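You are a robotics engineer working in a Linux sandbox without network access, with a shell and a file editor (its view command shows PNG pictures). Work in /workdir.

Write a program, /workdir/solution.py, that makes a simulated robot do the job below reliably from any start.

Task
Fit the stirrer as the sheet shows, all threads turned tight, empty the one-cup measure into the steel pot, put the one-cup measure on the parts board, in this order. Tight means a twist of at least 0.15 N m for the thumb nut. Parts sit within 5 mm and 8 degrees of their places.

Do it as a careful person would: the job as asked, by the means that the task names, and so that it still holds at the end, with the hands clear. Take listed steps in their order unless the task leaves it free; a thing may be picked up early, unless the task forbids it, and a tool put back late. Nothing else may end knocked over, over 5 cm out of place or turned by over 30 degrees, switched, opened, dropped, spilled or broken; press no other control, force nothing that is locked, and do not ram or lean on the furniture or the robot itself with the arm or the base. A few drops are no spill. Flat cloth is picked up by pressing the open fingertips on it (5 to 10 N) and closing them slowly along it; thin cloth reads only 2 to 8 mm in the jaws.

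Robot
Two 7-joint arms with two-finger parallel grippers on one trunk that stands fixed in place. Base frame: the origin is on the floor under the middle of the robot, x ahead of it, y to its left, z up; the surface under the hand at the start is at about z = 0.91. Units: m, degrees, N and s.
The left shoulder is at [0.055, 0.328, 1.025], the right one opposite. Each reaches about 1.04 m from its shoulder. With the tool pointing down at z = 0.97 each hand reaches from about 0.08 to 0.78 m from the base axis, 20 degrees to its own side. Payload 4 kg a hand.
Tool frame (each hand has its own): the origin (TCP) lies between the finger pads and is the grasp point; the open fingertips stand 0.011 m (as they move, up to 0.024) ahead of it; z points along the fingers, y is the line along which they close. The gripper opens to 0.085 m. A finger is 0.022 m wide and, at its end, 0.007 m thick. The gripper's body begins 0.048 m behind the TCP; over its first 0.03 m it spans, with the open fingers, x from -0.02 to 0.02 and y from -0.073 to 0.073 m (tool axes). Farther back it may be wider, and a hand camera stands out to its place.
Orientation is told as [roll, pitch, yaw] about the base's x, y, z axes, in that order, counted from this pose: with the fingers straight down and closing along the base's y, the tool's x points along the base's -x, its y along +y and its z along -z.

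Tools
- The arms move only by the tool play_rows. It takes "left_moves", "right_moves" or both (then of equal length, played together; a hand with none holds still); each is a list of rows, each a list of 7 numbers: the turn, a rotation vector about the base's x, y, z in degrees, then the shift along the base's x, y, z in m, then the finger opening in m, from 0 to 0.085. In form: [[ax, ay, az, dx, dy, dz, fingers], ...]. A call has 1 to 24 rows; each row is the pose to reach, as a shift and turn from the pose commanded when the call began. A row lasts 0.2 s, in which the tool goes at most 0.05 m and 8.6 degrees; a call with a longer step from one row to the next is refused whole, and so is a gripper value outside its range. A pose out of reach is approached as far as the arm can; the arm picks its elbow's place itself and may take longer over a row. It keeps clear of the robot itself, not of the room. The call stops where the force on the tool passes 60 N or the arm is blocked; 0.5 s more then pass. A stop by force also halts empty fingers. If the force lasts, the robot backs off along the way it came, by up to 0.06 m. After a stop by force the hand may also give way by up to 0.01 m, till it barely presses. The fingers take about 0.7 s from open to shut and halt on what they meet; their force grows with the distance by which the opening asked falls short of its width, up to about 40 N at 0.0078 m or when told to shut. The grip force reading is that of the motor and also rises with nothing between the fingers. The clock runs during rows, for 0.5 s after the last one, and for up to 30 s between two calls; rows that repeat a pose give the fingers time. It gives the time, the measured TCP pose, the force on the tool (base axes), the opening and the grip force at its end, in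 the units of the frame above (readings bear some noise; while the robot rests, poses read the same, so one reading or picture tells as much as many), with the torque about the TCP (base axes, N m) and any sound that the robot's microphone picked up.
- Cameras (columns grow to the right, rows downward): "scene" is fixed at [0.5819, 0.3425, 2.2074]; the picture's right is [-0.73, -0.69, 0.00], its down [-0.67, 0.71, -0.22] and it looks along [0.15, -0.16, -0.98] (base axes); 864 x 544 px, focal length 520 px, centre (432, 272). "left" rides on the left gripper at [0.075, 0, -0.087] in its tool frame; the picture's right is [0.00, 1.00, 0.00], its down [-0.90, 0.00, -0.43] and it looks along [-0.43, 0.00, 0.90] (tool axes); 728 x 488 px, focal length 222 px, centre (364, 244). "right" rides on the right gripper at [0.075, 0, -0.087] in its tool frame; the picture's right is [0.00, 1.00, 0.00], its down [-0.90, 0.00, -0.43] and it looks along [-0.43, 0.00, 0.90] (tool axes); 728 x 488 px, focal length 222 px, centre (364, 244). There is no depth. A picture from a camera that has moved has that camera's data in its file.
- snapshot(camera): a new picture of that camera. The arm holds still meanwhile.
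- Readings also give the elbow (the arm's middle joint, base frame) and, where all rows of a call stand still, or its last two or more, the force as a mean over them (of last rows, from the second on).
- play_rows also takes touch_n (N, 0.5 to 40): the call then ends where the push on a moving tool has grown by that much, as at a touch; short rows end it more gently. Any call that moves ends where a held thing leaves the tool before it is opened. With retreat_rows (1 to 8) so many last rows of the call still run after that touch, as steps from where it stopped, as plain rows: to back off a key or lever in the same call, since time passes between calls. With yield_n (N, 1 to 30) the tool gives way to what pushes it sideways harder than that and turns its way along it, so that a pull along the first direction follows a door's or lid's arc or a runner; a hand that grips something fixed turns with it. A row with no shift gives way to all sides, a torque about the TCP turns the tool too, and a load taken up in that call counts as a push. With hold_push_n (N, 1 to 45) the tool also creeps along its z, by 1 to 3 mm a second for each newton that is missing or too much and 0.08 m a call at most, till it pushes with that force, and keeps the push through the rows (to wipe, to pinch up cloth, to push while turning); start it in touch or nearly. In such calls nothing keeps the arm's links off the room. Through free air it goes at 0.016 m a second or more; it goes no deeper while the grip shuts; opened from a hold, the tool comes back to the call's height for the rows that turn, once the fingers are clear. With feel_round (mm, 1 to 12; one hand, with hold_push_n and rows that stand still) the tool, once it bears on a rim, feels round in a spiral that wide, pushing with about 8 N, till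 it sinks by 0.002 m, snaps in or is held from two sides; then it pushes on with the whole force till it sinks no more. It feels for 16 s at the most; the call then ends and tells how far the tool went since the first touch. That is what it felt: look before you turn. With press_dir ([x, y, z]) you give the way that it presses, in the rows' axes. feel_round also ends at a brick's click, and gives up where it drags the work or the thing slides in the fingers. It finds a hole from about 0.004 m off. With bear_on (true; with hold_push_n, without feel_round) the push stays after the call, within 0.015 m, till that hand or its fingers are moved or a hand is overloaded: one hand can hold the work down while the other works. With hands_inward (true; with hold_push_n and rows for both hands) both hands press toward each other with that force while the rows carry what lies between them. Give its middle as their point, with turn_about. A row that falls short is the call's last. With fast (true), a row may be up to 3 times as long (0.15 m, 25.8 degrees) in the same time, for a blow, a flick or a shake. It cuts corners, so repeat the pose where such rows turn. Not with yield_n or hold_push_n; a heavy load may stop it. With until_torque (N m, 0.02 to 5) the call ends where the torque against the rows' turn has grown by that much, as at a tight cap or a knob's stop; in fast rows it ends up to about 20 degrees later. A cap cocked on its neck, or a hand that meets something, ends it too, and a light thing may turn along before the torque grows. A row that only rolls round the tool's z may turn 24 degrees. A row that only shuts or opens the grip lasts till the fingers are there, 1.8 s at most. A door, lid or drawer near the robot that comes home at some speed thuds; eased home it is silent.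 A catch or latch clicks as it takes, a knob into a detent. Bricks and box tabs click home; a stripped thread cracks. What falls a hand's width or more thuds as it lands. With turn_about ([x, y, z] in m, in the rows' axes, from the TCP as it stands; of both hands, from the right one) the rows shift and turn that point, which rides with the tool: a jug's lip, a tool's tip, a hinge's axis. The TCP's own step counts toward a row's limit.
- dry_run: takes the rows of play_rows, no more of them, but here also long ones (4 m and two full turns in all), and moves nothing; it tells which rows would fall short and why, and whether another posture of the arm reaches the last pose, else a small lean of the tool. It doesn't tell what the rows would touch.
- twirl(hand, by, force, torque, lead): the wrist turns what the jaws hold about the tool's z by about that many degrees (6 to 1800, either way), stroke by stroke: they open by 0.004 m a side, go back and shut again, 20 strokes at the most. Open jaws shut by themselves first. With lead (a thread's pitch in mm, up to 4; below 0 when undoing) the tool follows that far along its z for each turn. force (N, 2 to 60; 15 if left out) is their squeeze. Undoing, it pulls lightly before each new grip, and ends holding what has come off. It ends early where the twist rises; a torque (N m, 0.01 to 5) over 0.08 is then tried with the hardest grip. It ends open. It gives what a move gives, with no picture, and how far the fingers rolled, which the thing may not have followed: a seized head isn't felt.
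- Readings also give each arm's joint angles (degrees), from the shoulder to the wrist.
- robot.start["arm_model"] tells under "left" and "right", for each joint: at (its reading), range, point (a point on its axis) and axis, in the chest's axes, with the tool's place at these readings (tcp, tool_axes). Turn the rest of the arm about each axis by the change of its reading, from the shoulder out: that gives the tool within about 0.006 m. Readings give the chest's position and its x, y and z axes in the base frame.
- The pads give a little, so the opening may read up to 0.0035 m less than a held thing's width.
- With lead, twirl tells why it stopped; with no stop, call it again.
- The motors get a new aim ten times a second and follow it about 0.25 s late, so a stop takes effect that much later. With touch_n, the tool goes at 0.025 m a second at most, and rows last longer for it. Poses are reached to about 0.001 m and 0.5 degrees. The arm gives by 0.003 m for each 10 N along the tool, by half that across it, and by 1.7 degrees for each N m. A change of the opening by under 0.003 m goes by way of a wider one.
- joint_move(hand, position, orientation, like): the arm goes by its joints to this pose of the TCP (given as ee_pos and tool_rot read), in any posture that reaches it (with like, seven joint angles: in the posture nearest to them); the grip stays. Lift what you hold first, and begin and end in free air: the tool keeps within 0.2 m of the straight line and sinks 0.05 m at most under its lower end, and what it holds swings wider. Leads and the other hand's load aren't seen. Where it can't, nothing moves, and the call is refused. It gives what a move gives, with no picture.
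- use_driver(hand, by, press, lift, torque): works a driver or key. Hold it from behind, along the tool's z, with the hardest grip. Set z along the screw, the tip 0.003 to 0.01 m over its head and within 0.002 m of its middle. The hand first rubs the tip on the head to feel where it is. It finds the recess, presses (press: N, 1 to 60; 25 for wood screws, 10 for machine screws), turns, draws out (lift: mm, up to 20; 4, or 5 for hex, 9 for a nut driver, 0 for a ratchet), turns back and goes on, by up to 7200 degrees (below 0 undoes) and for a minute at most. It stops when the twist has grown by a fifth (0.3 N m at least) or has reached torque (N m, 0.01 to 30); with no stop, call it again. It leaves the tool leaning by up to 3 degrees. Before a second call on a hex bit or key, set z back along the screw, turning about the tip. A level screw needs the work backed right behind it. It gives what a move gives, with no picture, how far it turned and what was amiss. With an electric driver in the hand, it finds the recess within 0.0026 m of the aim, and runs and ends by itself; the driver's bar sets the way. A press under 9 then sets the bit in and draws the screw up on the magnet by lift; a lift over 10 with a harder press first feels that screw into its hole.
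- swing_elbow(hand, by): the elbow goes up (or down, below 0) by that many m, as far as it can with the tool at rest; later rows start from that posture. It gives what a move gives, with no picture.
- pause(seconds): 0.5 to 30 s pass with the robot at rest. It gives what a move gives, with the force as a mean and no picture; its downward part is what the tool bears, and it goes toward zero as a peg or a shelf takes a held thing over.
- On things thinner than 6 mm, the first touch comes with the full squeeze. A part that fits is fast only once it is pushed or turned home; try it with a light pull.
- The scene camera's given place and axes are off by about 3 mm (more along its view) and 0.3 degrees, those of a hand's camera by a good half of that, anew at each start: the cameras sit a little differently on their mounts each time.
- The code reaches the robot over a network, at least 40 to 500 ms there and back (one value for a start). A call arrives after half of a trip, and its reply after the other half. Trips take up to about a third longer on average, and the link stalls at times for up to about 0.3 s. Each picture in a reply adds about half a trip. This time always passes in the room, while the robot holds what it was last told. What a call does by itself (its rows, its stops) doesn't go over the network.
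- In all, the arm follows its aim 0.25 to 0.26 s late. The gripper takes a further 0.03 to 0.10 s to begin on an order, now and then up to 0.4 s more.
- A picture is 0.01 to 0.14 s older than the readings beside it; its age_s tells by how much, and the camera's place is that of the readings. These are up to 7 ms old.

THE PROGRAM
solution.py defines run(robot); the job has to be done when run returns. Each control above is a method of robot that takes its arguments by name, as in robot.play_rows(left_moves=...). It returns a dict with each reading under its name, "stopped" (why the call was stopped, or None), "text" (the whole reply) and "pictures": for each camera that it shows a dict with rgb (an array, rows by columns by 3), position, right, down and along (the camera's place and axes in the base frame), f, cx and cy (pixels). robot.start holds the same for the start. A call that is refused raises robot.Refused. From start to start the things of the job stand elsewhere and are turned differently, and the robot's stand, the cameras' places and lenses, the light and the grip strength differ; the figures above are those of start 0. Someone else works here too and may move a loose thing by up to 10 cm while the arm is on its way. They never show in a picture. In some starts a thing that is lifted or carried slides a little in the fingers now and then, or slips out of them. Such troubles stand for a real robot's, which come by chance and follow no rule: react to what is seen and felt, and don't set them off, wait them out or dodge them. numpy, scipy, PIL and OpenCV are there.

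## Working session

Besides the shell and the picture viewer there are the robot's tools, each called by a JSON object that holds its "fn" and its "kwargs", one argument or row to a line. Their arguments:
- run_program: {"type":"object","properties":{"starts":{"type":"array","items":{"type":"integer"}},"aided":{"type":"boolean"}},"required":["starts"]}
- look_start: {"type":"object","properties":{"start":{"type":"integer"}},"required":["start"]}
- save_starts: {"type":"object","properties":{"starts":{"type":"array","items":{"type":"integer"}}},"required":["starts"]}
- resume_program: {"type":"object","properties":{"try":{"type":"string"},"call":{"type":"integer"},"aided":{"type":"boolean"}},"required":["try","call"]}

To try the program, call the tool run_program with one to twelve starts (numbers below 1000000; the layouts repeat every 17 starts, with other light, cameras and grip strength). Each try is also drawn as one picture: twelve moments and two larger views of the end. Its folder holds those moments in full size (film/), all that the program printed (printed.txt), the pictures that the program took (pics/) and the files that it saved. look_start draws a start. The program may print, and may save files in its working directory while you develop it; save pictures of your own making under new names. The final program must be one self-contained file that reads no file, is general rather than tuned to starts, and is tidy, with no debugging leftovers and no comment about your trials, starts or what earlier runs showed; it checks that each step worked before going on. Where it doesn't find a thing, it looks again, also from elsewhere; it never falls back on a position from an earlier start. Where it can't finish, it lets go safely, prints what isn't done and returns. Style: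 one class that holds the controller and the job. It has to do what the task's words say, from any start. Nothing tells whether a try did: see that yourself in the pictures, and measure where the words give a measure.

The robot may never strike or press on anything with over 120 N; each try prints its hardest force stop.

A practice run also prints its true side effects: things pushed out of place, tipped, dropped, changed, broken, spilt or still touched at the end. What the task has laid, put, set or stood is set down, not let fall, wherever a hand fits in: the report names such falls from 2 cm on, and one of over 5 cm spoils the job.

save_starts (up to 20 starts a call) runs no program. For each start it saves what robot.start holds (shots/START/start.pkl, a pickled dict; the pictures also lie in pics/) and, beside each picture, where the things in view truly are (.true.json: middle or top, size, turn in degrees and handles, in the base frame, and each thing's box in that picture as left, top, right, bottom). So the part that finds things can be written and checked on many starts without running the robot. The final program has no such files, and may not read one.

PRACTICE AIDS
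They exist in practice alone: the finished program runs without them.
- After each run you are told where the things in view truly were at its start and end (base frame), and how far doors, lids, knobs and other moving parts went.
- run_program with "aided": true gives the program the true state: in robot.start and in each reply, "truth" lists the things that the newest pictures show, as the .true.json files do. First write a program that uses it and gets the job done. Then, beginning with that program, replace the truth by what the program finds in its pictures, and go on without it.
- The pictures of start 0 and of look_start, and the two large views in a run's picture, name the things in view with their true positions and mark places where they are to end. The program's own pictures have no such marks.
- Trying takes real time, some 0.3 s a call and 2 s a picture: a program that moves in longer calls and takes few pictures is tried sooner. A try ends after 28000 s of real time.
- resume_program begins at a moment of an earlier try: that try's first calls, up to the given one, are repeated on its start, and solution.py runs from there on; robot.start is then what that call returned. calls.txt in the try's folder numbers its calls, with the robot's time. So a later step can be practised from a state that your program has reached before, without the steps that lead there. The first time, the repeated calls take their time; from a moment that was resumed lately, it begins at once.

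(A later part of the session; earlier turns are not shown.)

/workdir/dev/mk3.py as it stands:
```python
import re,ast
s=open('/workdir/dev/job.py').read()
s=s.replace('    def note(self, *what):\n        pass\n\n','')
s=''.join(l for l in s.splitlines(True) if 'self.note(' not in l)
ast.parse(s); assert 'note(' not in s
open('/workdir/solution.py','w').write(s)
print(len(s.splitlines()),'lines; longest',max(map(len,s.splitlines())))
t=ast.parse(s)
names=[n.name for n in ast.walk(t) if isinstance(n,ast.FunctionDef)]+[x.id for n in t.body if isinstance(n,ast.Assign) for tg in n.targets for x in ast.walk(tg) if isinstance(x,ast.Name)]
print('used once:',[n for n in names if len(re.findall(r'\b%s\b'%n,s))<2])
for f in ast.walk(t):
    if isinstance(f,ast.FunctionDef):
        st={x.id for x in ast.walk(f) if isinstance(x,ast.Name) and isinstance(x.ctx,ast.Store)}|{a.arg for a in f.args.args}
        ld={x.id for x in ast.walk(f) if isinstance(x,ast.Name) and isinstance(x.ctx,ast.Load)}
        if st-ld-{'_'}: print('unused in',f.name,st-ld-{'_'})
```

```bash
cd /workdir/dev; python mk3.py; wc /workdir/solution.py; sed -n 1,420p /workdir/solution.py
```

```text
1150 lines; longest 129
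used once: ['__init__']
 1150  7281 61076 /workdir/solution.py
"""Fits a pot stirrer, empties a measuring cup into the pot and puts the cup on the parts board.

The left arm does the work and the right one lends its camera. Things are found by matching their
outlines in the pictures, are measured again in the fingers and are set down by touch.
A pose is a place and a matrix of axes in the base frame; lengths are in m, angles in degrees.
"""
from contextlib import suppress

import cv2
import numpy as np
from scipy.spatial.transform import Rotation


def vec(*values):
    return np.array(values, float)


def length(v):
    return float(np.linalg.norm(v))


def turn(rotvec):
    return Rotation.from_rotvec(np.array(rotvec, float), degrees=True).as_matrix()


def turn_of(matrix):
    return Rotation.from_matrix(matrix).as_rotvec(degrees=True)


def yaw(angle):
    return turn([0, 0, angle])


def heading(angle):
    return yaw(angle)[:, 0]


def bearing(v):
    return float(np.degrees(np.arctan2(v[1], v[0])))


def wrap(angle, period=360.0):
    return (angle + period / 2) % period - period / 2 if period else 0.0


def at_height(place, z):
    return vec(place[0], place[1], z)


def lean(azimuth, tilt):
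    """Tool axes with the fingers leaning by tilt toward azimuth and the camera on top."""
    return yaw(azimuth) @ turn([0, 180 - tilt, 0]) @ yaw(180)


def azimuth_of(tool):
    return wrap(bearing(tool[:, 1]) + 90)


# An outline has one row a point: place, counter-clockwise tangent, shade of the inside, depth of the side below.
DARK, BRIGHT, ANY = 1, -1, 0


def ring(radius, z=0.0, shade=ANY, depth=0.0, n=36, gap=0.0):
    a = np.radians(np.linspace(gap, 360 - gap, 2 * n + 1)[1::2])
    cos, sin, one = np.cos(a), np.sin(a), np.ones(n)
    return np.c_[radius * cos, radius * sin, z * one, -sin, cos, 0 * one, shade * one, depth * one]


def line(a, b, shade=ANY, depth=0.0, n=10):
    a, b = vec(*a), vec(*b)
    return np.c_[np.linspace(a, b, n), np.tile([*(b - a) / length(b - a), shade, depth], (n, 1))]


def sides(a, b, *more):
    """The line from a to b and its mirror image about the x axis."""
    return np.r_[line(a, b, *more), line(vec(1, -1, 1) * b, vec(1, -1, 1) * a, *more)]


def placed(outline, place, axes):
    return np.c_[outline[:, :3] @ axes.T + place, outline[:, 3:6] @ axes.T, outline[:, 6:]]


def repeated(outline, times):
    return np.concatenate([placed(outline, np.zeros(3), yaw(360 * k / times)) for k in range(times)])


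def hexagon(across, z=0.0):
    return repeated(line([across / 2, -across / 6, z], [across / 2, across / 6, z], n=3), 6)


UP, DOWNWARD = vec(0, 0, 1), [0, 0, -1]
OPEN = 0.085
FINGERS_DOWN = np.diag([-1.0, 1.0, -1.0])
SHOULDER, WRIST_TO_TCP, LONGEST, SHORTEST = vec(0.055, 0.328, 1.025), 0.3095, 0.705, 0.30
# Poses and joint angles: where the left arm starts its work from, and where the right one keeps out of the way.
LEFT_HOME, LEFT_POSTURE = (vec(0.5, 0.2, 1.22), lean(-5, 30)), [9, 4, 0, 78, 0, 68, 0]
RIGHT_PARK, RIGHT_POSTURE = (vec(0.42, -0.64, 1.18), lean(-15, 45)), [20, 4, 0, 90, 0, 50, 0]

# A hand camera in its tool frame: its place, and its right, down and along as columns.
MOUNT_AT = vec(0.075, 0, -0.0874)
MOUNT_AXES = np.array([[0, -0.90276, -0.43016], [1, 0, 0], [0, -0.43016, 0.90276]])
# Edges of one half of the open gripper as its camera sees them (tool frame, from and to).
GRIPPER_EDGES = 1e-3 * np.array([
    [11.05, -47.88, 6.81, 11.08, -42.20, 6.70], [8.99, -40.66, 6.21, -9.02, -42.66, 10.54],
    [-11.04, -42.75, 8.31, -11.01, -42.63, -25.04], [19.38, -29.13, -49.72, 19.37, -19.97, -60.38],
    [17.40, -13.04, -53.12, 17.37, -7.29, -53.11], [16.91, -6.22, -53.03, 16.96, -1.75, -54.27],
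    [13.47, -68.55, -67.46, 13.43, -71.66, -43.46], [19.60, -26.61, -70.00, 19.94, -36.78, -58.01],
    [6.21, -67.10, -32.76, 6.20, -61.87, -30.83]])

# Heights of the work: the counter and board, and the pot with the stirrer's parts seated.
COUNTER = 0.91
BOARD_TOP = COUNTER + 0.008
POT_FLOOR, RIM, BRIDGE_TOP, SHAFT_TOP = COUNTER + vec(0.023, 0.136, 0.146, 0.152)
CRANK_TOP, STUD_TOP, NUT_TOP, DIAL_TOP = COUNTER + vec(0.161, 0.171, 0.177, 0.166)
# Lengths of the parts: the crank from hole to knob, the bridge between its holes, the thermometer, the cup.
CRANK_ARM, HOLE_SPACING, STEM, CUP_RADIUS, CUP_HEIGHT = 0.0455, 0.08, 0.123, 0.0388, 0.052
# The cup is held by its handle and may swing down between the fingers by about these angles.
CUP_PLAY = {"sink": 0.002, "sags": range(-24, 29, 4)}
# The crank turns by this much either way on the shaft's hexagon.
CRANK_PLAY = 10.5

# For each thing: its outline, the turn after which that looks the same (0: any), how high its origin stands.
SHAPES = {
    "pot": (ring(0.1045, n=72), 0, RIM - COUNTER),
    "pot handle": (sides([0.16, -0.01, -0.01], [0.28, -0.01, 0.012], ANY, 0, 16), 360, RIM - COUNTER),
    "board": (repeated(np.r_[line([-0.19, -0.105, 0], [0.19, -0.105, 0], n=20),
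                             line([0.2, -0.09, 0], [0.2, 0.09, 0], n=12)], 2), 180, BOARD_TOP - COUNTER),
    "paddle": (repeated(np.r_[sides([0.018, -0.002, 0.01], [0.082, -0.002, 0.01], BRIGHT, 0.01, 7),
                              line([0.087, -0.0005, 0.01], [0.087, 0.0005, 0.01], BRIGHT, n=2)], 4), 90, 0.0),
    "shaft": (np.r_[ring(0.0062, n=16), ring(0.0043, 0.003, DARK, n=16), ring(0.0022, 0.019, BRIGHT, n=16)],
              0, SHAFT_TOP - COUNTER),
    "bridge": (repeated(np.r_[line([-0.105, -0.0169, 0], [0.105, -0.0169, 0], DARK, 0.01, 22),
                              line([0.1174, -0.009, 0], [0.1174, 0.009, 0], DARK, n=5)], 2), 180, 0.026),
    "crank": (np.r_[sides([-0.0515, -0.0116, 0], [-0.0175, -0.0102, 0], ANY, 0.006, 10), ring(0.0113, 0.031, n=20),
                    placed(hexagon(0.0089), vec(-CRANK_ARM, 0, 0), np.eye(3))], 360, 0.008),
    "fallen crank": (None, 360, 0.012),
    "nut": (ring(0.0125, shade=DARK, depth=0.014), 0, 0.016),
    "fallen nut": (repeated(np.r_[line([-0.005, -0.0125, 0], [0.005, -0.0125, 0], DARK, n=7),
                                  line([0.008, -0.01, 0], [0.008, 0.01, 0], DARK, n=11)], 2), 180, 0.0125),
    "stud": (ring(0.0022, shade=BRIGHT, n=16), 0, STUD_TOP - COUNTER),
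    "thermometer": (np.r_[ring(0.0182, n=36), ring(0.0015, 0.0, DARK, n=12)], 0, STEM),
    "cup": (np.r_[ring(CUP_RADIUS, n=40, gap=25), sides([0.05, -0.0074, -0.002], [0.11, -0.0093, -0.002], ANY, 0, 10),
                  line([0.126, -0.002, -0.002], [0.126, 0.002, -0.002], n=3)], 360, CUP_HEIGHT),
}
# For each grip: the point aimed at (thing's frame), how far that lies ahead of the TCP, opening before, width held.
GRIPS = {
    "paddle": (vec(0, 0, 0.102), 0.0, 0.05, 0.0125),
    "bridge": (vec(0, 0, 0.009), 0.0, 0.06, 0.034),
    "crank": (vec(0, 0, 0.030), 0.0078, 0.045, 0.0225),
    "fallen crank": (vec(0.009, 0, 0.004), 0.0135, 0.045, 0.0225),
    "nut": (vec(0, 0, 0.006), 0.0093, 0.045, 0.0255),
    "fallen nut": (vec(0.005, 0, 0), 0.017, 0.045, 0.0255),
    "thermometer": (vec(0, 0, -0.003), 0.0112, 0.06, 0.038),
    "cup": (vec(0.068, 0, 0), 0.0, 0.045, 0.018),
}
# The height at which each part comes to rest in the pot.
SEATS = {"paddle": POT_FLOOR, "bridge": BRIDGE_TOP, "crank": CRANK_TOP, "nut": NUT_TOP + 0.006, "thermometer": DIAL_TOP}


class StirrerJob:
    def __init__(self, robot):
        self.robot = robot
        self.now = robot.start
        self.opening = {"left": OPEN, "right": OPEN}
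        self.mount = {hand: (MOUNT_AT, MOUNT_AXES) for hand in self.opening}
        self.held = None  # name, place and axes in the tool frame
        self.lost = None  # of what has left the fingers: its name, the tool's place and axes, and its angle then
        self.taken_at = None  # the tool's pose at the last grip outside the pot
        self.retries = 0  # of the present step
        self.cup = vec(0.48, 0.28, 0)  # the middle of where the cup is looked for
        self.front = 0.0  # where the counter begins ahead of the robot
        self.pot = self.handle = self.board = self.shaft = self.hex = self.hole = None

    # ---------------------------------------------------------------- arms

    def call(self, name, **args):
        reply = getattr(self.robot, name)(**args)
        if "left_ee_pos" in reply:
            self.now = reply
        return reply

    def pose(self, hand="left"):
        axes = Rotation.from_euler("xyz", self.now[hand + "_tool_rot"], degrees=True).as_matrix() @ FINGERS_DOWN
        return vec(*self.now[hand + "_ee_pos"]), axes

    def follow(self, poses, hand="left", **options):
        """Plays poses (place, axes and, if it changes, the opening), one a row. Tells why it stopped, if it did."""
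        place, axes = self.pose(hand)
        for first in range(0, len(poses), 24):
            rows = []
            for pose in poses[first:first + 24]:
                self.opening[hand] = pose[2] if len(pose) > 2 else self.opening[hand]
                rows.append([float(v) for v in (*turn_of(pose[1] @ axes.T), *(pose[0] - place), self.opening[hand])])
            stopped = self.call("play_rows", **{hand + "_moves": rows}, **options)["stopped"]
            if self.held and self.now["left_gripper_width"] < GRIPS[self.held[0]][3] / 2:
                (name, _, turned), (place, axes), self.held = self.held, self.pose(), None
                self.lost = name, place, axes, bearing(axes @ turned[:, 0])
                raise RuntimeError(f"the {name} left the fingers")
            if stopped:
                return stopped
            place, axes = pose[:2]
        return None

    @staticmethod
    def path(start, end, step=0.035, swing=7.0):
        """Eased poses from start to end; the hand never swings round through pointing at the robot."""
        around = azimuth_of(end[1]) - azimuth_of(start[1])
        spin = turn_of(yaw(-around) @ end[1] @ start[1].T)
        n = int(np.ceil(max(length(end[0] - start[0]) / step, length(spin + around * UP) / swing, 1)))
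        speed = np.ones(n) if n < 3 else np.r_[0.35, 0.7, np.ones(n - 2), 0.7, 0.35]
        return [(start[0] + k * (end[0] - start[0]), yaw(k * around) @ turn(k * spin) @ start[1])
                for k in np.cumsum(speed) / speed.sum()]

    def move(self, *stops, hand="left", step=0.035):
        """Goes through free air by way of these poses."""
        poses = [self.pose(hand)]
        for stop in stops:
            poses += self.path(poses[-1], stop, step)
        if hand == "left":
            limit = max(LONGEST + 0.01, self.stretch(*poses[0]), self.stretch(*poses[-1]))
            poses = [self.within(limit, *pose) for pose in poses]
        stopped = self.follow(poses[1:] + poses[-1:], hand)
        if stopped or length(self.pose(hand)[0] - stops[-1][0]) > 0.01:
            raise RuntimeError(f"the {hand} hand did not get where it should ({stopped or 'out of reach'})")

    def travel(self, place, axes, over=COUNTER + 0.25):
        """Goes up, across at that height or more, and down."""
        here, tool = self.pose()
        up, down = at_height(here, max(here[2], over)), at_height(place, max(place[2], over))
        self.move((up, tool), (down, axes), (place, axes), step=0.025 if self.held else 0.04)

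    def settle(self, place, axes, point=np.zeros(3)):
        """Brings a point that rides with the tool exactly to where this pose has it, each time from above."""
        self.move((place, axes))
        for gain in (0.7, 0.6, 0.5, 0.5):
            here, tool = self.pose()
            miss = place + axes @ point - here - tool @ point
            if length(miss[:2]) < 0.0005 and abs(miss[2]) < 0.0015:
                break
            self.follow([(here + gain * miss + 0.003 * UP, tool)] * 2 + [(here + gain * miss, tool)] * 3)

    def lower(self, depth, force=3.0, fast=0.0):
        """Goes straight down by depth at the most, that much of it fast. Tells whether it touched something."""
        def down(to, step):
            here, tool = self.pose()
            heights = np.linspace(here[2], to, int(abs(here[2] - to) / step) + 2)[1:]
            return bool(self.follow([(at_height(here, z), tool) for z in heights], touch_n=force))

        top = self.pose()[0][2]
        if fast:
            down(top - fast, 0.005)
        return down(top - depth, 0.001)

    def rise(self, by):
        here, tool = self.pose()
        limit = max(LONGEST + 0.01, self.stretch(here, tool))
        self.move(self.within(limit, here + by * UP, tool), step=0.015)

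    def press(self, force):
        self.follow([self.pose()] * 8, hold_push_n=force, press_dir=DOWNWARD)

    def fingers(self, opening):
        if opening:
            self.held = None
        self.follow([(*self.pose(), opening)])
        return self.now["left_gripper_width"]

    def change_posture(self, hand, place, axes, like):
        angles = Rotation.from_matrix(axes @ FINGERS_DOWN).as_euler("xyz", degrees=True)
        self.call("joint_move", hand=hand, position=place.tolist(), orientation=angles.tolist(), like=like)

    @staticmethod
    def stretch(place, axes):
        return length(place - WRIST_TO_TCP * axes[:, 2] - SHOULDER)

    @staticmethod
    def within(limit, place, axes):
        """A pose, drawn toward the shoulder where it would stretch the left arm beyond this limit."""
        wrist = place - WRIST_TO_TCP * axes[:, 2] - SHOULDER
        share = np.sqrt(max(limit ** 2 - wrist[2] ** 2, 0)) / length(wrist[:2])
        return place - max(1 - share, 0) * at_height(wrist, 0), axes

    def tilt_for(self, place, azimuth, least=40):
        """The steepest lean of the tool with which the left arm reaches this place."""
        return next((tilt for tilt in range(least, 60, 2) if self.stretch(place, lean(azimuth, tilt)) < LONGEST), 60)

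    @staticmethod
    def outward(place):
        return bearing(place - SHOULDER)

    # ---------------------------------------------------------------- pictures

    def view(self, picture, camera):
        axes = Rotation.from_matrix(np.stack([picture["right"], picture["down"], picture["along"]], 1)).as_matrix()
        view = {"at": vec(*picture["position"]), "axes": axes, "f": picture["f"],
                "centre": vec(picture["cx"], picture["cy"]), "rgb": np.asarray(picture["rgb"], np.float32)[..., :3]}
        view["free"] = np.ones(view["rgb"].shape[:2], np.uint8)
        if camera in self.mount:
            tool = Rotation.from_matrix(axes @ MOUNT_AXES.T).as_matrix()
            tcp = view["at"] - tool @ MOUNT_AT
            view.update(tcp=tcp, tool=tool, at=tcp + tool @ self.mount[camera][0], axes=tool @ self.mount[camera][1])
            self.hide_gripper(view, self.now[camera + "_gripper_width"])
        return view

    def hide_gripper(self, view, width):
        def box(x, ys, zs):
            return [(a, b, c) for a in (-x, x) for b in ys for c in zs]

        tip = np.interp(width, [0.025, 0.04, 0.06, 0.078, 0.085], [0.025, 0.023, 0.0195, 0.0145, 0.012])
        pad = width / 2 - 0.0005
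        for part in (box(0.0115, (pad, pad + 0.009), (tip, tip - 0.04)) + box(0.0115, (pad + 0.016,), (tip - 0.028,)),
                     box(0.018, (pad + 0.003, pad + 0.021), (tip - 0.045, tip - 0.05))
                     + box(0.021, (0.016, 0.043 + 0.4 * width), (-0.07,)),
                     box(0.021, (0, 0.03), (-0.052, -0.08))):
            for side in (1, -1):
                corners = self.project(view, view["tcp"] + np.array(part) * [1, side, 1] @ view["tool"].T)
                cv2.fillConvexPoly(view["free"], cv2.convexHull(np.round(corners).astype(np.int32)), 0)

    def look(self, camera="left"):
        return self.view(self.call("snapshot", camera=camera)["pictures"][camera], camera)

    @staticmethod
    def project(view, points):
        local = (points - view["at"]) @ view["axes"]
        return local[..., :2] / np.maximum(local[..., 2:], 1e-3) * view["f"] + view["centre"] - 0.5

    def sample(self, view, points):
        """The picture's colours at a grid of points, and which of them are in plain view."""
        at = self.project(view, points).astype(np.float32)
        return (cv2.remap(view["rgb"], at, None, cv2.INTER_LINEAR, borderMode=cv2.BORDER_REPLICATE),
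                cv2.remap(view["free"], at, None, cv2.INTER_NEAREST))

    @staticmethod
    def grid(centre, cells, cell):
        x, y = np.meshgrid(*2 * [cell * np.arange(-cells, cells + 1)], indexing="ij")
        return centre + np.dstack([x, y, 0 * x])

    def edge_field(self, view, points):
        """Over a level grid: the edges' direction (doubled, and toward the bright side), and what is in view."""
        rgb, free = self.sample(view, points)
        light = cv2.GaussianBlur(np.log(rgb + 25), None, 1.0)
        dx, dy = np.gradient(light, axis=(0, 1))
        power = (dx * dx + dy * dy).mean(2) + 0.02 ** 2
        field = [(dx * dx - dy * dy).mean(2) / power, (2 * dx * dy).mean(2) / power,
                 dx.mean(2) / np.sqrt(power), dy.mean(2) / np.sqrt(power), 0 * power + 1]
        return np.dstack(field).astype(np.float32) * cv2.erode(free, np.ones((3, 3)))[..., None]

    def search(self, view, name, around, reach, near=None):
        """The few places within reach, and angles (any, or near one), where an outline matches best: match, place, angle."""
        outline, period, _ = SHAPES[name]
        size = np.linalg.norm(outline[:, :2], axis=1).max()
        cell = max(1.1 * length(view["at"] - around) / view["f"], size / 100)
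        cells, margin = int(reach / cell) + 1, int(size / cell) + 2
        levels, level_of = np.unique(np.round(outline[:, 2] / 0.005) * 0.005, return_inverse=True)
        fields = [self.edge_field(view, self.grid(around + z * UP, cells + margin, cell)) for z in levels]
        best, best_angle = np.full((2, 2 * cells + 1, 2 * cells + 1), -1.0)
        span = (0, period) if near is None else (near - 10, near + 10)
        for angle in np.arange(*span, np.degrees(2 * cell / size)) if period else [0.0]:
            points, total = placed(outline, np.zeros(3), yaw(angle)), 0
            for (x, y, _, ty, tx, _, shade, _), level in zip(points, level_of):
                nx, ny = tx, -ty
                match = [0, 0, shade * nx, shade * ny, 0] if shade else [nx * nx - ny * ny, 2 * nx * ny, 0, 0, 0]
                i, j = margin + round(x / cell), margin + round(y / cell)
                total += cv2.transform(fields[level][i:i + 2 * cells + 1, j:j + 2 * cells + 1], vec(match, [0, 0, 0, 0, 1]))
            score = total[..., 0] / np.maximum(np.sqrt(total[..., 1] * len(points)), 0.5 * len(points))
            best, best_angle = np.maximum(best, score), np.where(score > best, angle, best_angle)
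        best[around[0] + cell * np.arange(-cells, cells + 1) < self.front] = -1
        peaks = np.argwhere(best == cv2.dilate(best, np.ones((9, 9))))
        return [(best[i, j], around + cell * vec(i - cells, j - cells, 0), float(best_angle[i, j]))
                for i, j in peaks[np.argsort(-best[tuple(peaks.T)])[:6]]]

    def edges_near(self, view, outline, reach):
        """For each point of an outline, the strongest step of the picture across it within reach pixels."""
        at = self.project(view, outline[:, :3])
        along = self.project(view, outline[:, :3] + 1e-4 * outline[:, 3:6]) - at
        along /= np.linalg.norm(along, axis=1, keepdims=True) + 1e-12
        normal = np.c_[-along[:, 1], along[:, 0]]
        s = np.arange(-reach - 1.0, reach + 1.01, 0.25)
        across = at[:, None] + s[:, None] * normal[:, None]
        profile = sum(cv2.remap(view["rgb"], (across + k * along[:, None]).astype(np.float32), None, cv2.INTER_CUBIC,
                                borderMode=cv2.BORDER_REPLICATE) for k in (-1, 0, 1)) / 3
        rise, shade = profile[:, 6:] - profile[:, :-6], outline[:, 6:7]
        rise = np.where(shade == ANY, np.sqrt((rise ** 2).mean(2)), rise.mean(2) * shade)
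        k, i = rise[:, 1:-1].argmax(1) + 1, np.arange(len(at))
        a, b, c = rise[i, k - 1], rise[i, k], rise[i, k + 1]
        offset = s[k + 3] + 0.25 * np.clip(0.5 * (a - c) / np.minimum(a - 2 * b + c, -1e-9), -1, 1)
        free = cv2.remap(view["free"], at[None].astype(np.float32), None, cv2.INTER_NEAREST)[0] > 0
        return at + offset[:, None] * normal, normal, np.where((b >= a) & (b >= c) & (b > 0), b, 0.0), free

    def fit(self, view, outline, place, axes, shift, spin, reaches=(5, 3, 2, 1.5), strong=15.0):
        """Shifts and turns an outline, by about that much along and about each axis, till it lies on the edges seen.

        Gives its pose and the share of its visible points that met an edge."""
        points = placed(outline, place, axes)
        facing = (np.cross(points[:, 3:6], axes[:, 2]) * (view["at"] - points[:, :3])).sum(1) > 0
        outline = outline - np.outer(facing * outline[:, 7], np.eye(8)[2])

        def pose(x):
            return place + x[:3] * shift, turn(x[3:6] * spin) @ axes

        def miss(x):
            at = self.project(view, placed(outline, *pose(x))[:, :3])
            return ((at - target) * normal).sum(1) + 0.2 * x[6] * outline[:, 6]

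        x = np.zeros(7)
        for reach in reaches:
            target, normal, strength, free = self.edges_near(view, placed(outline, *pose(x)), reach)
            for _ in range(4):
                r = miss(x)
                slope = np.stack([miss(x + 1e-3 * e) - r for e in np.eye(7)], 1) / 1e-3
                weight = 4 * free * np.clip(strength / strong, 0, 1) ** 2 / (1 + (4 * r / reach) ** 2)
                x = x - np.linalg.solve(slope.T * weight @ slope + np.eye(7), slope.T * weight @ r + x)
        met = free & (abs(miss(x)) < 0.8) & (strength > strong / 3)
        return *pose(x), met.sum() / max(free.sum(), 0.3 * len(free))

    def calibrate(self, hand):
        """Finds how a camera sits on its mount from the outline of the open gripper, before another background if need be."""
        half = np.concatenate([line(e[:3] - MOUNT_AT, e[3:] - MOUNT_AT, BRIGHT) for e in GRIPPER_EDGES])
        outline = np.r_[half, half * [1, -1, 1, -1, 1, -1, 1, 1]]
        (here, tool), fits = self.pose(hand), []
```

```bash
sed -n 420,800p /workdir/solution.py
```

```text
        (here, tool), fits = self.pose(hand), []
        for aside in (0.0, -0.08, 0.08):
            if aside:
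                self.move((here + vec(0, aside, 0), tool), hand=hand)
            view = self.look(hand)
            view.update(at=np.zeros(3), axes=MOUNT_AXES, free=np.ones_like(view["free"]))
            fits += [self.fit(view, outline, guess, np.eye(3), 0.002, 0.15, (12, 8, 4, 2, 1.5), 25.0)
                     for guess in 0.003 * np.r_[np.zeros((1, 3)), np.eye(3), -np.eye(3)]]
            place, axes, share = max(fits, key=lambda fitted: fitted[2])
            if share > 0.7:
                break
        if share < 0.45:
            raise RuntimeError(f"the {hand} gripper is not to be made out in its camera")
        self.mount[hand] = (MOUNT_AT - axes.T @ place, axes.T @ MOUNT_AXES)

    def is_red(self, view, points):
        rgb, free = self.sample(view, points)
        return (rgb[..., 0] > 1.9 * rgb[..., 1:].max(2) + 10) & (free > 0)

    def red_knob(self, view, around, reach, above):
        """Where the crank's red knob stands, if within reach of a place and that far above it."""
        points = self.grid(around + above * UP, int(reach / 0.001) + 40, 0.001)
        red = self.is_red(view, points).astype(np.float32)
        score = cv2.GaussianBlur(red, None, 7) - cv2.GaussianBlur(red, None, 20)
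        score[(np.linalg.norm((points - around)[..., :2], axis=2) > reach) | (points[..., 0] < self.front)] = 0
        return at_height(points[np.unravel_index(score.argmax(), score.shape)], around[2]) if score.max() > 0.15 else None

    def lying_knob(self, view, around):
        """The middle of the red knob that lies on its side near a place, and which way its thick end points."""
        points = self.grid(around, 60, 0.0005)
        patch = points[self.is_red(view, points)]
        spread = patch - patch.mean(0)
        axis = np.linalg.svd(spread, full_matrices=False)[2][0]
        return patch.mean(0), bearing(-axis * ((spread @ axis) ** 3).sum())

    def find(self, name, view, around, reach, rise=0.004, least=0.45, near=None):
        """A thing's place and angle, if it is seen within reach of a place.

        It is taken to stand at that height, unless it is one that can be lodged higher or lower and clearly is."""
        if name.endswith("crank"):
            around, reach = self.red_knob(view, around, reach + 0.005, 0.031 * (name == "crank")), 0.008
            if around is None:
                return None
        if name == "fallen crank":
            return self.lying_knob(view, around)
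        outline, period, _ = SHAPES[name]
        found = []
        for match, place, angle in self.search(view, name, around, reach, near):
            place, axes, share = self.fit(view, outline, place, yaw(angle), vec(0.003, 0.003, rise), vec(0, 0, 3 * bool(period)))
            if name not in ("bridge", "nut", "fallen nut") or self.is_black(view, placed(outline * 0.6, place, axes)[:, :3]):
                found.append((match, share, place, axes))
        match, share, place, axes = max(found, key=lambda f: f[0] + f[1], default=(0, 0, around, np.eye(3)))
        if name not in ("bridge", "thermometer") or abs(place[2] - around[2]) < 0.0045:
            place = view["at"] + (place - view["at"]) * (around[2] - view["at"][2]) / (place[2] - view["at"][2])
        return (place, bearing(axes[:, 0])) if min(match, share) > least else None

    def is_black(self, view, points):
        rgb, free = self.sample(view, points[None])
        red, _, blue = np.median(rgb[free > 0], 0) if free.any() else (255, 255, 255)
        return red < 1.5 * blue + 10 and red < 0.65 * np.percentile(view["rgb"][..., 0], 90)

    def standing(self, name, place):
        """The origin of a thing that stands at this place, be that in the pot, on the board or on the counter."""
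        if name in SEATS and length((place - self.pot)[:2]) < 0.1:
            return at_height(place, SEATS[name])
        raised = name in GRIPS and all(abs((place - self.board[0]) @ yaw(self.board[1]))[:2] < (0.2, 0.105))
        return at_height(place, (BOARD_TOP if raised else COUNTER) + SHAPES[name][2])

    def spot(self, name, around, reach, least=0.55):
        """Looks for a thing on the counter from high up, and from elsewhere if need be."""
        around = self.standing(name, around)
        for aside in (0.0, 0.1, -0.1):
            place = vec(np.clip(around[0] - 0.1, 0.36, 0.55), around[1] + aside, COUNTER + 0.31)
            if not self.held:
                self.opening["left"] = OPEN
            self.travel(*self.within(LONGEST + 0.01, place, lean(self.outward(place) / 3, 30)))
            seen = self.find(name, self.look(), around, reach, least=least)
            if seen:
                return seen
        return None

    def look_down(self, place):
        above = at_height(place, COUNTER + 0.17)
        self.opening["left"] = OPEN
        self.travel(above, lean(self.outward(above), self.tilt_for(above, self.outward(above))), COUNTER + 0.22)
        return self.look()

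    def seek(self, name, around, reach):
        seen = self.spot(name, around, reach)
        if not seen:
            raise RuntimeError(f"the {name} is not to be seen")
        return seen

    # ---------------------------------------------------------------- gripping

    @staticmethod
    def grip_pose(name, place, angle, tool):
        aim, ahead = GRIPS[name][:2]
        return place + yaw(angle) @ aim - ahead * tool[:, 2], tool

    def close_on(self, name):
        if abs(self.fingers(0.0) - GRIPS[name][3]) > 0.003:
            raise RuntimeError(f"the fingers did not close properly on the {name}")

    def grasp(self, name, seen, azimuth_for, tilt):
        """Closes the fingers on a thing; azimuth_for gives the hand's for the thing's angle.

        It is looked for again at each stage, save the fallen nut, whose outline only holds from straight above."""
        def approach(place, angle):
            """The way down to the grip, from a height at which the gripper is clear of the thermometer in its stand."""
            tool = lean(azimuth_for(angle), self.tilt_for(place + GRIPS[name][0] + 0.05 * UP, azimuth_for(angle), tilt))
            grip, _ = self.grip_pose(name, place, angle, tool)
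            drop = max(0.06, 0.0 if name == "cup" else COUNTER + 0.16 - grip[2])
            return [self.within(LONGEST + 0.01, grip + z * UP, tool) for z in np.linspace(drop, 0, int(drop / 0.005) + 2)]

        blind = name == "fallen nut"
        for _ in range(5):
            above, tool = approach(*seen)[0]
            self.travel(above, tool, above[2] if length(self.pose()[0] - above) < 0.15 else max(above[2], COUNTER + 0.22))
            last, seen = seen, seen if blind else self.find(name, self.look(), self.standing(name, seen[0]), 0.12)
            if not seen:
                raise RuntimeError(f"the {name} is not where it was")
            if length((seen[0] - last[0])[:2]) > 0.015:
                continue
            way = approach(*seen)[2:]
            self.opening["left"] = GRIPS[name][2]
            self.move(way[0])
            if self.follow(way[1:], touch_n=5.0):
                raise RuntimeError(f"something is in the way to the {name}")
            still, tool = seen if blind else self.find(name, self.look(), seen[0], 0.008, least=0.3, near=seen[1]), way[0][1]
            if still and length(self.grip_pose(name, *still, tool)[0] - self.pose()[0]) < 0.007:
                self.move(self.grip_pose(name, *still, tool))
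                self.close_on(name)
                here, tool = self.pose()
                if length((here - self.pot)[:2]) > 0.1:
                    self.taken_at = here, tool
                self.held = name, tool.T @ (still[0] - here), tool.T @ yaw(still[1])
                return still
        raise RuntimeError(f"the {name} does not stay in its place")

    def pick(self, name, azimuth_for, tilt, lift=0.03):
        if not self.held:
            ready = {"crank": self.ready_crank, "nut": self.ready_nut}.get(name)
            self.grasp(name, ready() if ready else self.seek(name, self.board[0], 0.3), azimuth_for, tilt)
            self.rise(lift)

    def retake(self):
        """Before a step is begun again: has the part gripped afresh, from the board or from where it fell in the pot."""
        lost, self.lost = self.lost, None
        if self.held and self.held[0] not in ("thermometer", "cup"):
            self.put_back()
        if not lost or length((lost[1] - self.pot)[:2]) > 0.1:
            return
        name, _, tool, was = lost
        if name == "paddle":
            self.shaft = at_height(self.pot, SHAFT_TOP)
        elif name in ("bridge", "crank"):
            seen = self.find(name, self.look_into_pot(), self.standing(name, self.pot), 0.06, least=0.55)
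            if seen:
                self.grasp(name, seen, lambda angle: azimuth_of(tool) + wrap(angle - was, SHAPES[name][1]), 40)
                self.rise(0.03)

    def on_board(self, left):
        """A place on the board's middle line, that far to the left."""
        return self.board[0] + left * heading(wrap(self.board[1] - 90, 180) + 90)

    def clearing(self, name):
        """Where a thing stands on the board's cleared end, in easy reach of the left arm."""
        return self.standing(name, self.on_board(np.clip(length((self.board[0] - SHOULDER)[:2]) - 0.53, 0.06, 0.14)))

    def set_down(self, place, angle):
        self.travel(*self.holding_at(place + 0.022 * UP, angle), max(self.pose()[0][2] + 0.025, COUNTER + 0.08))
        self.lower(0.032)
        self.let_go()

    def ready_crank(self):
        """Finds the crank and, where the hand cannot take it as it lies, stands it anew on the board's cleared end."""
        seen = self.spot("crank", self.board[0], 0.3, 0.64)
        place, awkward = self.clearing("crank"), self.retries > 1
        if not seen:
            self.tip_up("fallen crank", self.seek("fallen crank", self.board[0], 0.3))
            seen = self.seek("crank", place, 0.1)
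        while awkward or abs(wrap(-95 - seen[1])) > 33:
            twist = np.clip(wrap(-90 - seen[1]), -70, 70)
            azimuth = self.outward(seen[0]) - twist / 2
            angle = self.grasp("crank", seen, lambda _: azimuth, 20)[1] + twist
            self.set_down(place, angle)
            seen, awkward = (place, angle), False
        return seen

    def ready_nut(self):
        """Finds the nut and, if it has fallen on its side or its head, tips it over till it stands."""
        seen = self.spot("nut", self.board[0], 0.3) or self.seek("fallen nut", self.board[0], 0.3)
        for _ in range(5):
            view, place = self.look_down(seen[0]), self.standing("fallen nut", seen[0])
            lying = self.find("fallen nut", view, place, 0.12, least=0.8)
            seen = lying or self.find("nut", view, self.standing("nut", place), 0.12, least=0.6)
            if not seen:
                raise RuntimeError("the nut is not where it was")
            if not lying and not self.shows_thread(view, seen[0]):
                return seen
            self.tip_up("fallen nut", lying or (self.standing("fallen nut", seen[0]), -80.0))
            seen = self.clearing("nut"), 0.0
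        raise RuntimeError("the nut does not stay upright")

    def shows_thread(self, view, place):
        """Tells whether the nut's face has the dark middle of its bore."""
        middle, around = (self.sample(view, place + ring(radius)[None, :, :3])[0].mean() + 10 for radius in (0.001, 0.0045))
        return around > 1.05 * middle

    def tip_up(self, name, seen):
        """Lays a thing square to the arm, takes it again and tips it up by about a right angle."""
        place, out = self.clearing(name), self.outward(seen[0])
        seen = seen[0], out + wrap(seen[1] - out, SHAPES[name][1])
        self.grasp(name, seen, lambda angle: out + np.clip(wrap(angle - out, 180), -80, 80), 0)
        self.set_down(place, out - 80)
        self.grasp(name, (place, out - 80), lambda angle: angle, -14)
        self.travel(place + 0.05 * UP, lean(-80, 68), COUNTER + 0.08)
        self.lower(0.045)
        self.let_go()

    def measure_held(self, view, extra=None, spin=(3, 3, 3), sink=0.0003, sags=(0,)):
        """Measures again how the thing sits in the fingers: it may have turned, sunk or swung by about these amounts."""
        name, offset, turned = self.held
        outline = SHAPES[name][0] if extra is None else np.r_[SHAPES[name][0], extra]
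        fits = [self.fit(view, outline, view["tcp"] + tool @ offset, tool @ turned, vec(0.002, 0.002, sink), vec(*spin),
                         (8, 5, 3, 2, 1.5)) for tool in (view["tool"] @ turn([0, -sag, 0]) for sag in sags)]
        place, axes, share = max(fits, key=lambda fitted: fitted[2])
        if share > 0.45:
            self.held = name, view["tool"].T @ (place - view["tcp"]), view["tool"].T @ axes

    def holding_at(self, place, angle):
        """The tool's pose that has the held thing upright at this place and angle."""
        _, offset, turned = self.held
        tool = yaw(angle) @ turned.T
        return place - tool @ offset, tool

    def angle_for(self, azimuth, goal=0.0, period=0):
        """The held thing's angle that brings the hand nearest to an azimuth: any, or a goal give or take whole periods."""
        angle = azimuth - azimuth_of(self.held[2].T)
        return angle + wrap(goal - angle, period)

    def held_place(self):
        here, tool = self.pose()
        return here + tool @ self.held[1]

    def let_go(self, clear=0.05):
        self.fingers(GRIPS[self.held[0]][2])
        self.rise(clear)

    def feed(self, place, angle, point, clear, stuck, spacing):
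        """Lowers the held thing from clear above a place, with a point of it as the guide.

        Where it catches more than stuck above the place, it is lifted and tried all round at that spacing."""
        point = self.held[1] + self.held[2] @ point
        for aside in [np.zeros(3)] + [k * spacing * heading(a) for k in (1, 2) for a in range(0, 360, 90 // k)]:
            self.settle(*self.holding_at(place + aside + clear * UP, angle), point)
            self.lower(clear + 0.004, 2.5)
            if self.held_place()[2] < place[2] + stuck:
                return
            self.rise(max(place[2] + clear - self.held_place()[2], 0.003))
        raise RuntimeError(f"the {self.held[0]} does not go into its place")

    def put_back(self):
        """Sets what is held down where it was taken from."""
        if not self.held:
            return
        place, tool = self.taken_at
        self.travel(place + 0.08 * UP, tool, RIM + (0.2 if self.held[0] == "thermometer" else 0.15))
        self.lower(0.1, 3.0, 0.07)
        self.let_go()

    # ---------------------------------------------------------------- the pot

    def find_handle(self, view):
        score, _, angle = self.search(view, "pot handle", self.pot, 0.0)[0]
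        if score > 0.4:
            axes = self.fit(view, SHAPES["pot handle"][0], self.pot, yaw(angle), vec(0, 0, 0.002), vec(0, 0, 2))[1]
            self.handle = bearing(axes[:, 0])
        return score > 0.4

    def check_pot(self, view):
        """Tells whether the pot is where it was and finds it if not. Its parts go along with more than a nudge."""
        place, _, share = self.fit(view, SHAPES["pot"][0], self.pot, np.eye(3), vec(0.003, 0.003, 0), 0.0)
        if share > 0.35 and length(place - self.pot) < 0.003:
            self.pot = place if share > 0.6 else self.pot
            return True
        seen = self.find("pot", view, self.pot, 0.12, 0.0, 0.35)
        if not seen:
            raise RuntimeError("the pot is not where it was")
        shift, self.pot = seen[0] - self.pot, seen[0]
        self.find_handle(view)
        if self.shaft is not None and length(shift) > 0.01:
            self.shaft = self.shaft + shift
        return False

    def hover(self, pose_for, over, **measuring):
        """Brings the held thing to a pose over the pot and measures both it and the pot again."""
        for _ in range(3):
            self.travel(*pose_for(), over)
            view = self.look()
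            self.measure_held(view, **measuring)
            if self.check_pot(view):
                return
        raise RuntimeError("the pot does not stay in its place")

    def above_pot(self, z, azimuth=None):
        azimuth = self.outward(self.pot) if azimuth is None else azimuth
        place = at_height(self.pot, z)
        return place, lean(azimuth, self.tilt_for(place, azimuth))

    def look_into_pot(self):
        self.opening["left"] = OPEN
        self.travel(*self.above_pot(RIM + 0.11), RIM + 0.1)
        view = self.look()
        self.check_pot(view)
        return view

    def spot_shaft(self, name, z):
        """Looks straight down on the paddle's shaft or its stud, with the TCP at this height. Gives the view that shows it."""
        tool, reach = self.above_pot(z)[1], 0.006 if name == "shaft" else 0.003
        self.opening["left"] = OPEN
        for _ in range(2):
            place = at_height(self.shaft - tool @ MOUNT_AT, z)
            self.travel(place, tool, z if length(self.pose()[0] - place) < 0.15 else RIM + 0.11)
            view = self.look()
            seen = self.find(name, view, at_height(self.shaft, COUNTER + SHAPES[name][2]), reach, 0.0)
            if seen:
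                self.shaft = at_height(seen[0], SHAFT_TOP)
                return view
            self.look_into_pot()
            z += 0.015
        return None

    def find_shaft(self):
        view = self.spot_shaft("shaft", SHAFT_TOP + 0.04)
        if not view:
            raise RuntimeError("the paddle's shaft is not to be seen")
        return view

    def hex_angle(self, view):
        """Which way a flat of the shaft's hexagon faces: the bright shoulder shows beside the flats."""
        rings = np.stack([ring(radius, 0.004, n=72)[:, :3] for radius in np.linspace(0.0036, 0.0045, 5)])
        light = np.log(self.sample(view, self.shaft + rings)[0].mean(2) + 5)
        return np.degrees(np.angle((light * np.exp(6j * np.arctan2(rings[..., 1], rings[..., 0]))).sum())) / 6

    # ---------------------------------------------------------------- the steps

    def prepare(self):
        rows = [[0, 0, 0, 0, 0, z, OPEN] for z in (0.02, 0.05, 0.07)]
        self.call("play_rows", left_moves=rows, right_moves=rows)
        self.change_posture("right", *RIGHT_PARK, RIGHT_POSTURE)
        self.change_posture("left", *LEFT_HOME, LEFT_POSTURE)
        self.pot = at_height(self.seek("pot", vec(0.7, 0.2, 0), 0.3)[0], RIM)
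        self.move(self.above_pot(COUNTER + 0.29))
        for hand in ("left", "right"):
            self.calibrate(hand)
        view = self.look()
        self.check_pot(view)
        if not self.find_handle(view):
            raise RuntimeError("the pot's handle is not to be seen")
        self.board = self.seek("board", vec(0.48, -0.1, 0), 0.25)
        self.front = self.board[0][0] - 0.13

    def fit_paddle(self):
        if self.shaft is None:
            self.bring_paddle()
        self.find_shaft()

    def bring_paddle(self):
        azimuth = self.outward(self.pot)
        tilt = self.tilt_for(at_height(self.pot, RIM + 0.15), azimuth)
        self.pick("paddle", lambda angle: np.clip(azimuth - wrap(self.handle - angle, 90), -70, 10), tilt)

        def over_pot():
            return self.holding_at(at_height(self.pot, RIM + 0.045), self.angle_for(azimuth, self.handle, 90))

        self.hover(over_pot, RIM + 0.15, extra=placed(SHAPES["shaft"][0], (SHAFT_TOP - POT_FLOOR) * UP, np.eye(3)))
        self.move(over_pot())
        self.lower(RIM + 0.055 - POT_FLOOR, 3.5, RIM + 0.03 - POT_FLOOR)
        if not -0.008 < self.held_place()[2] - POT_FLOOR < 0.045:
```

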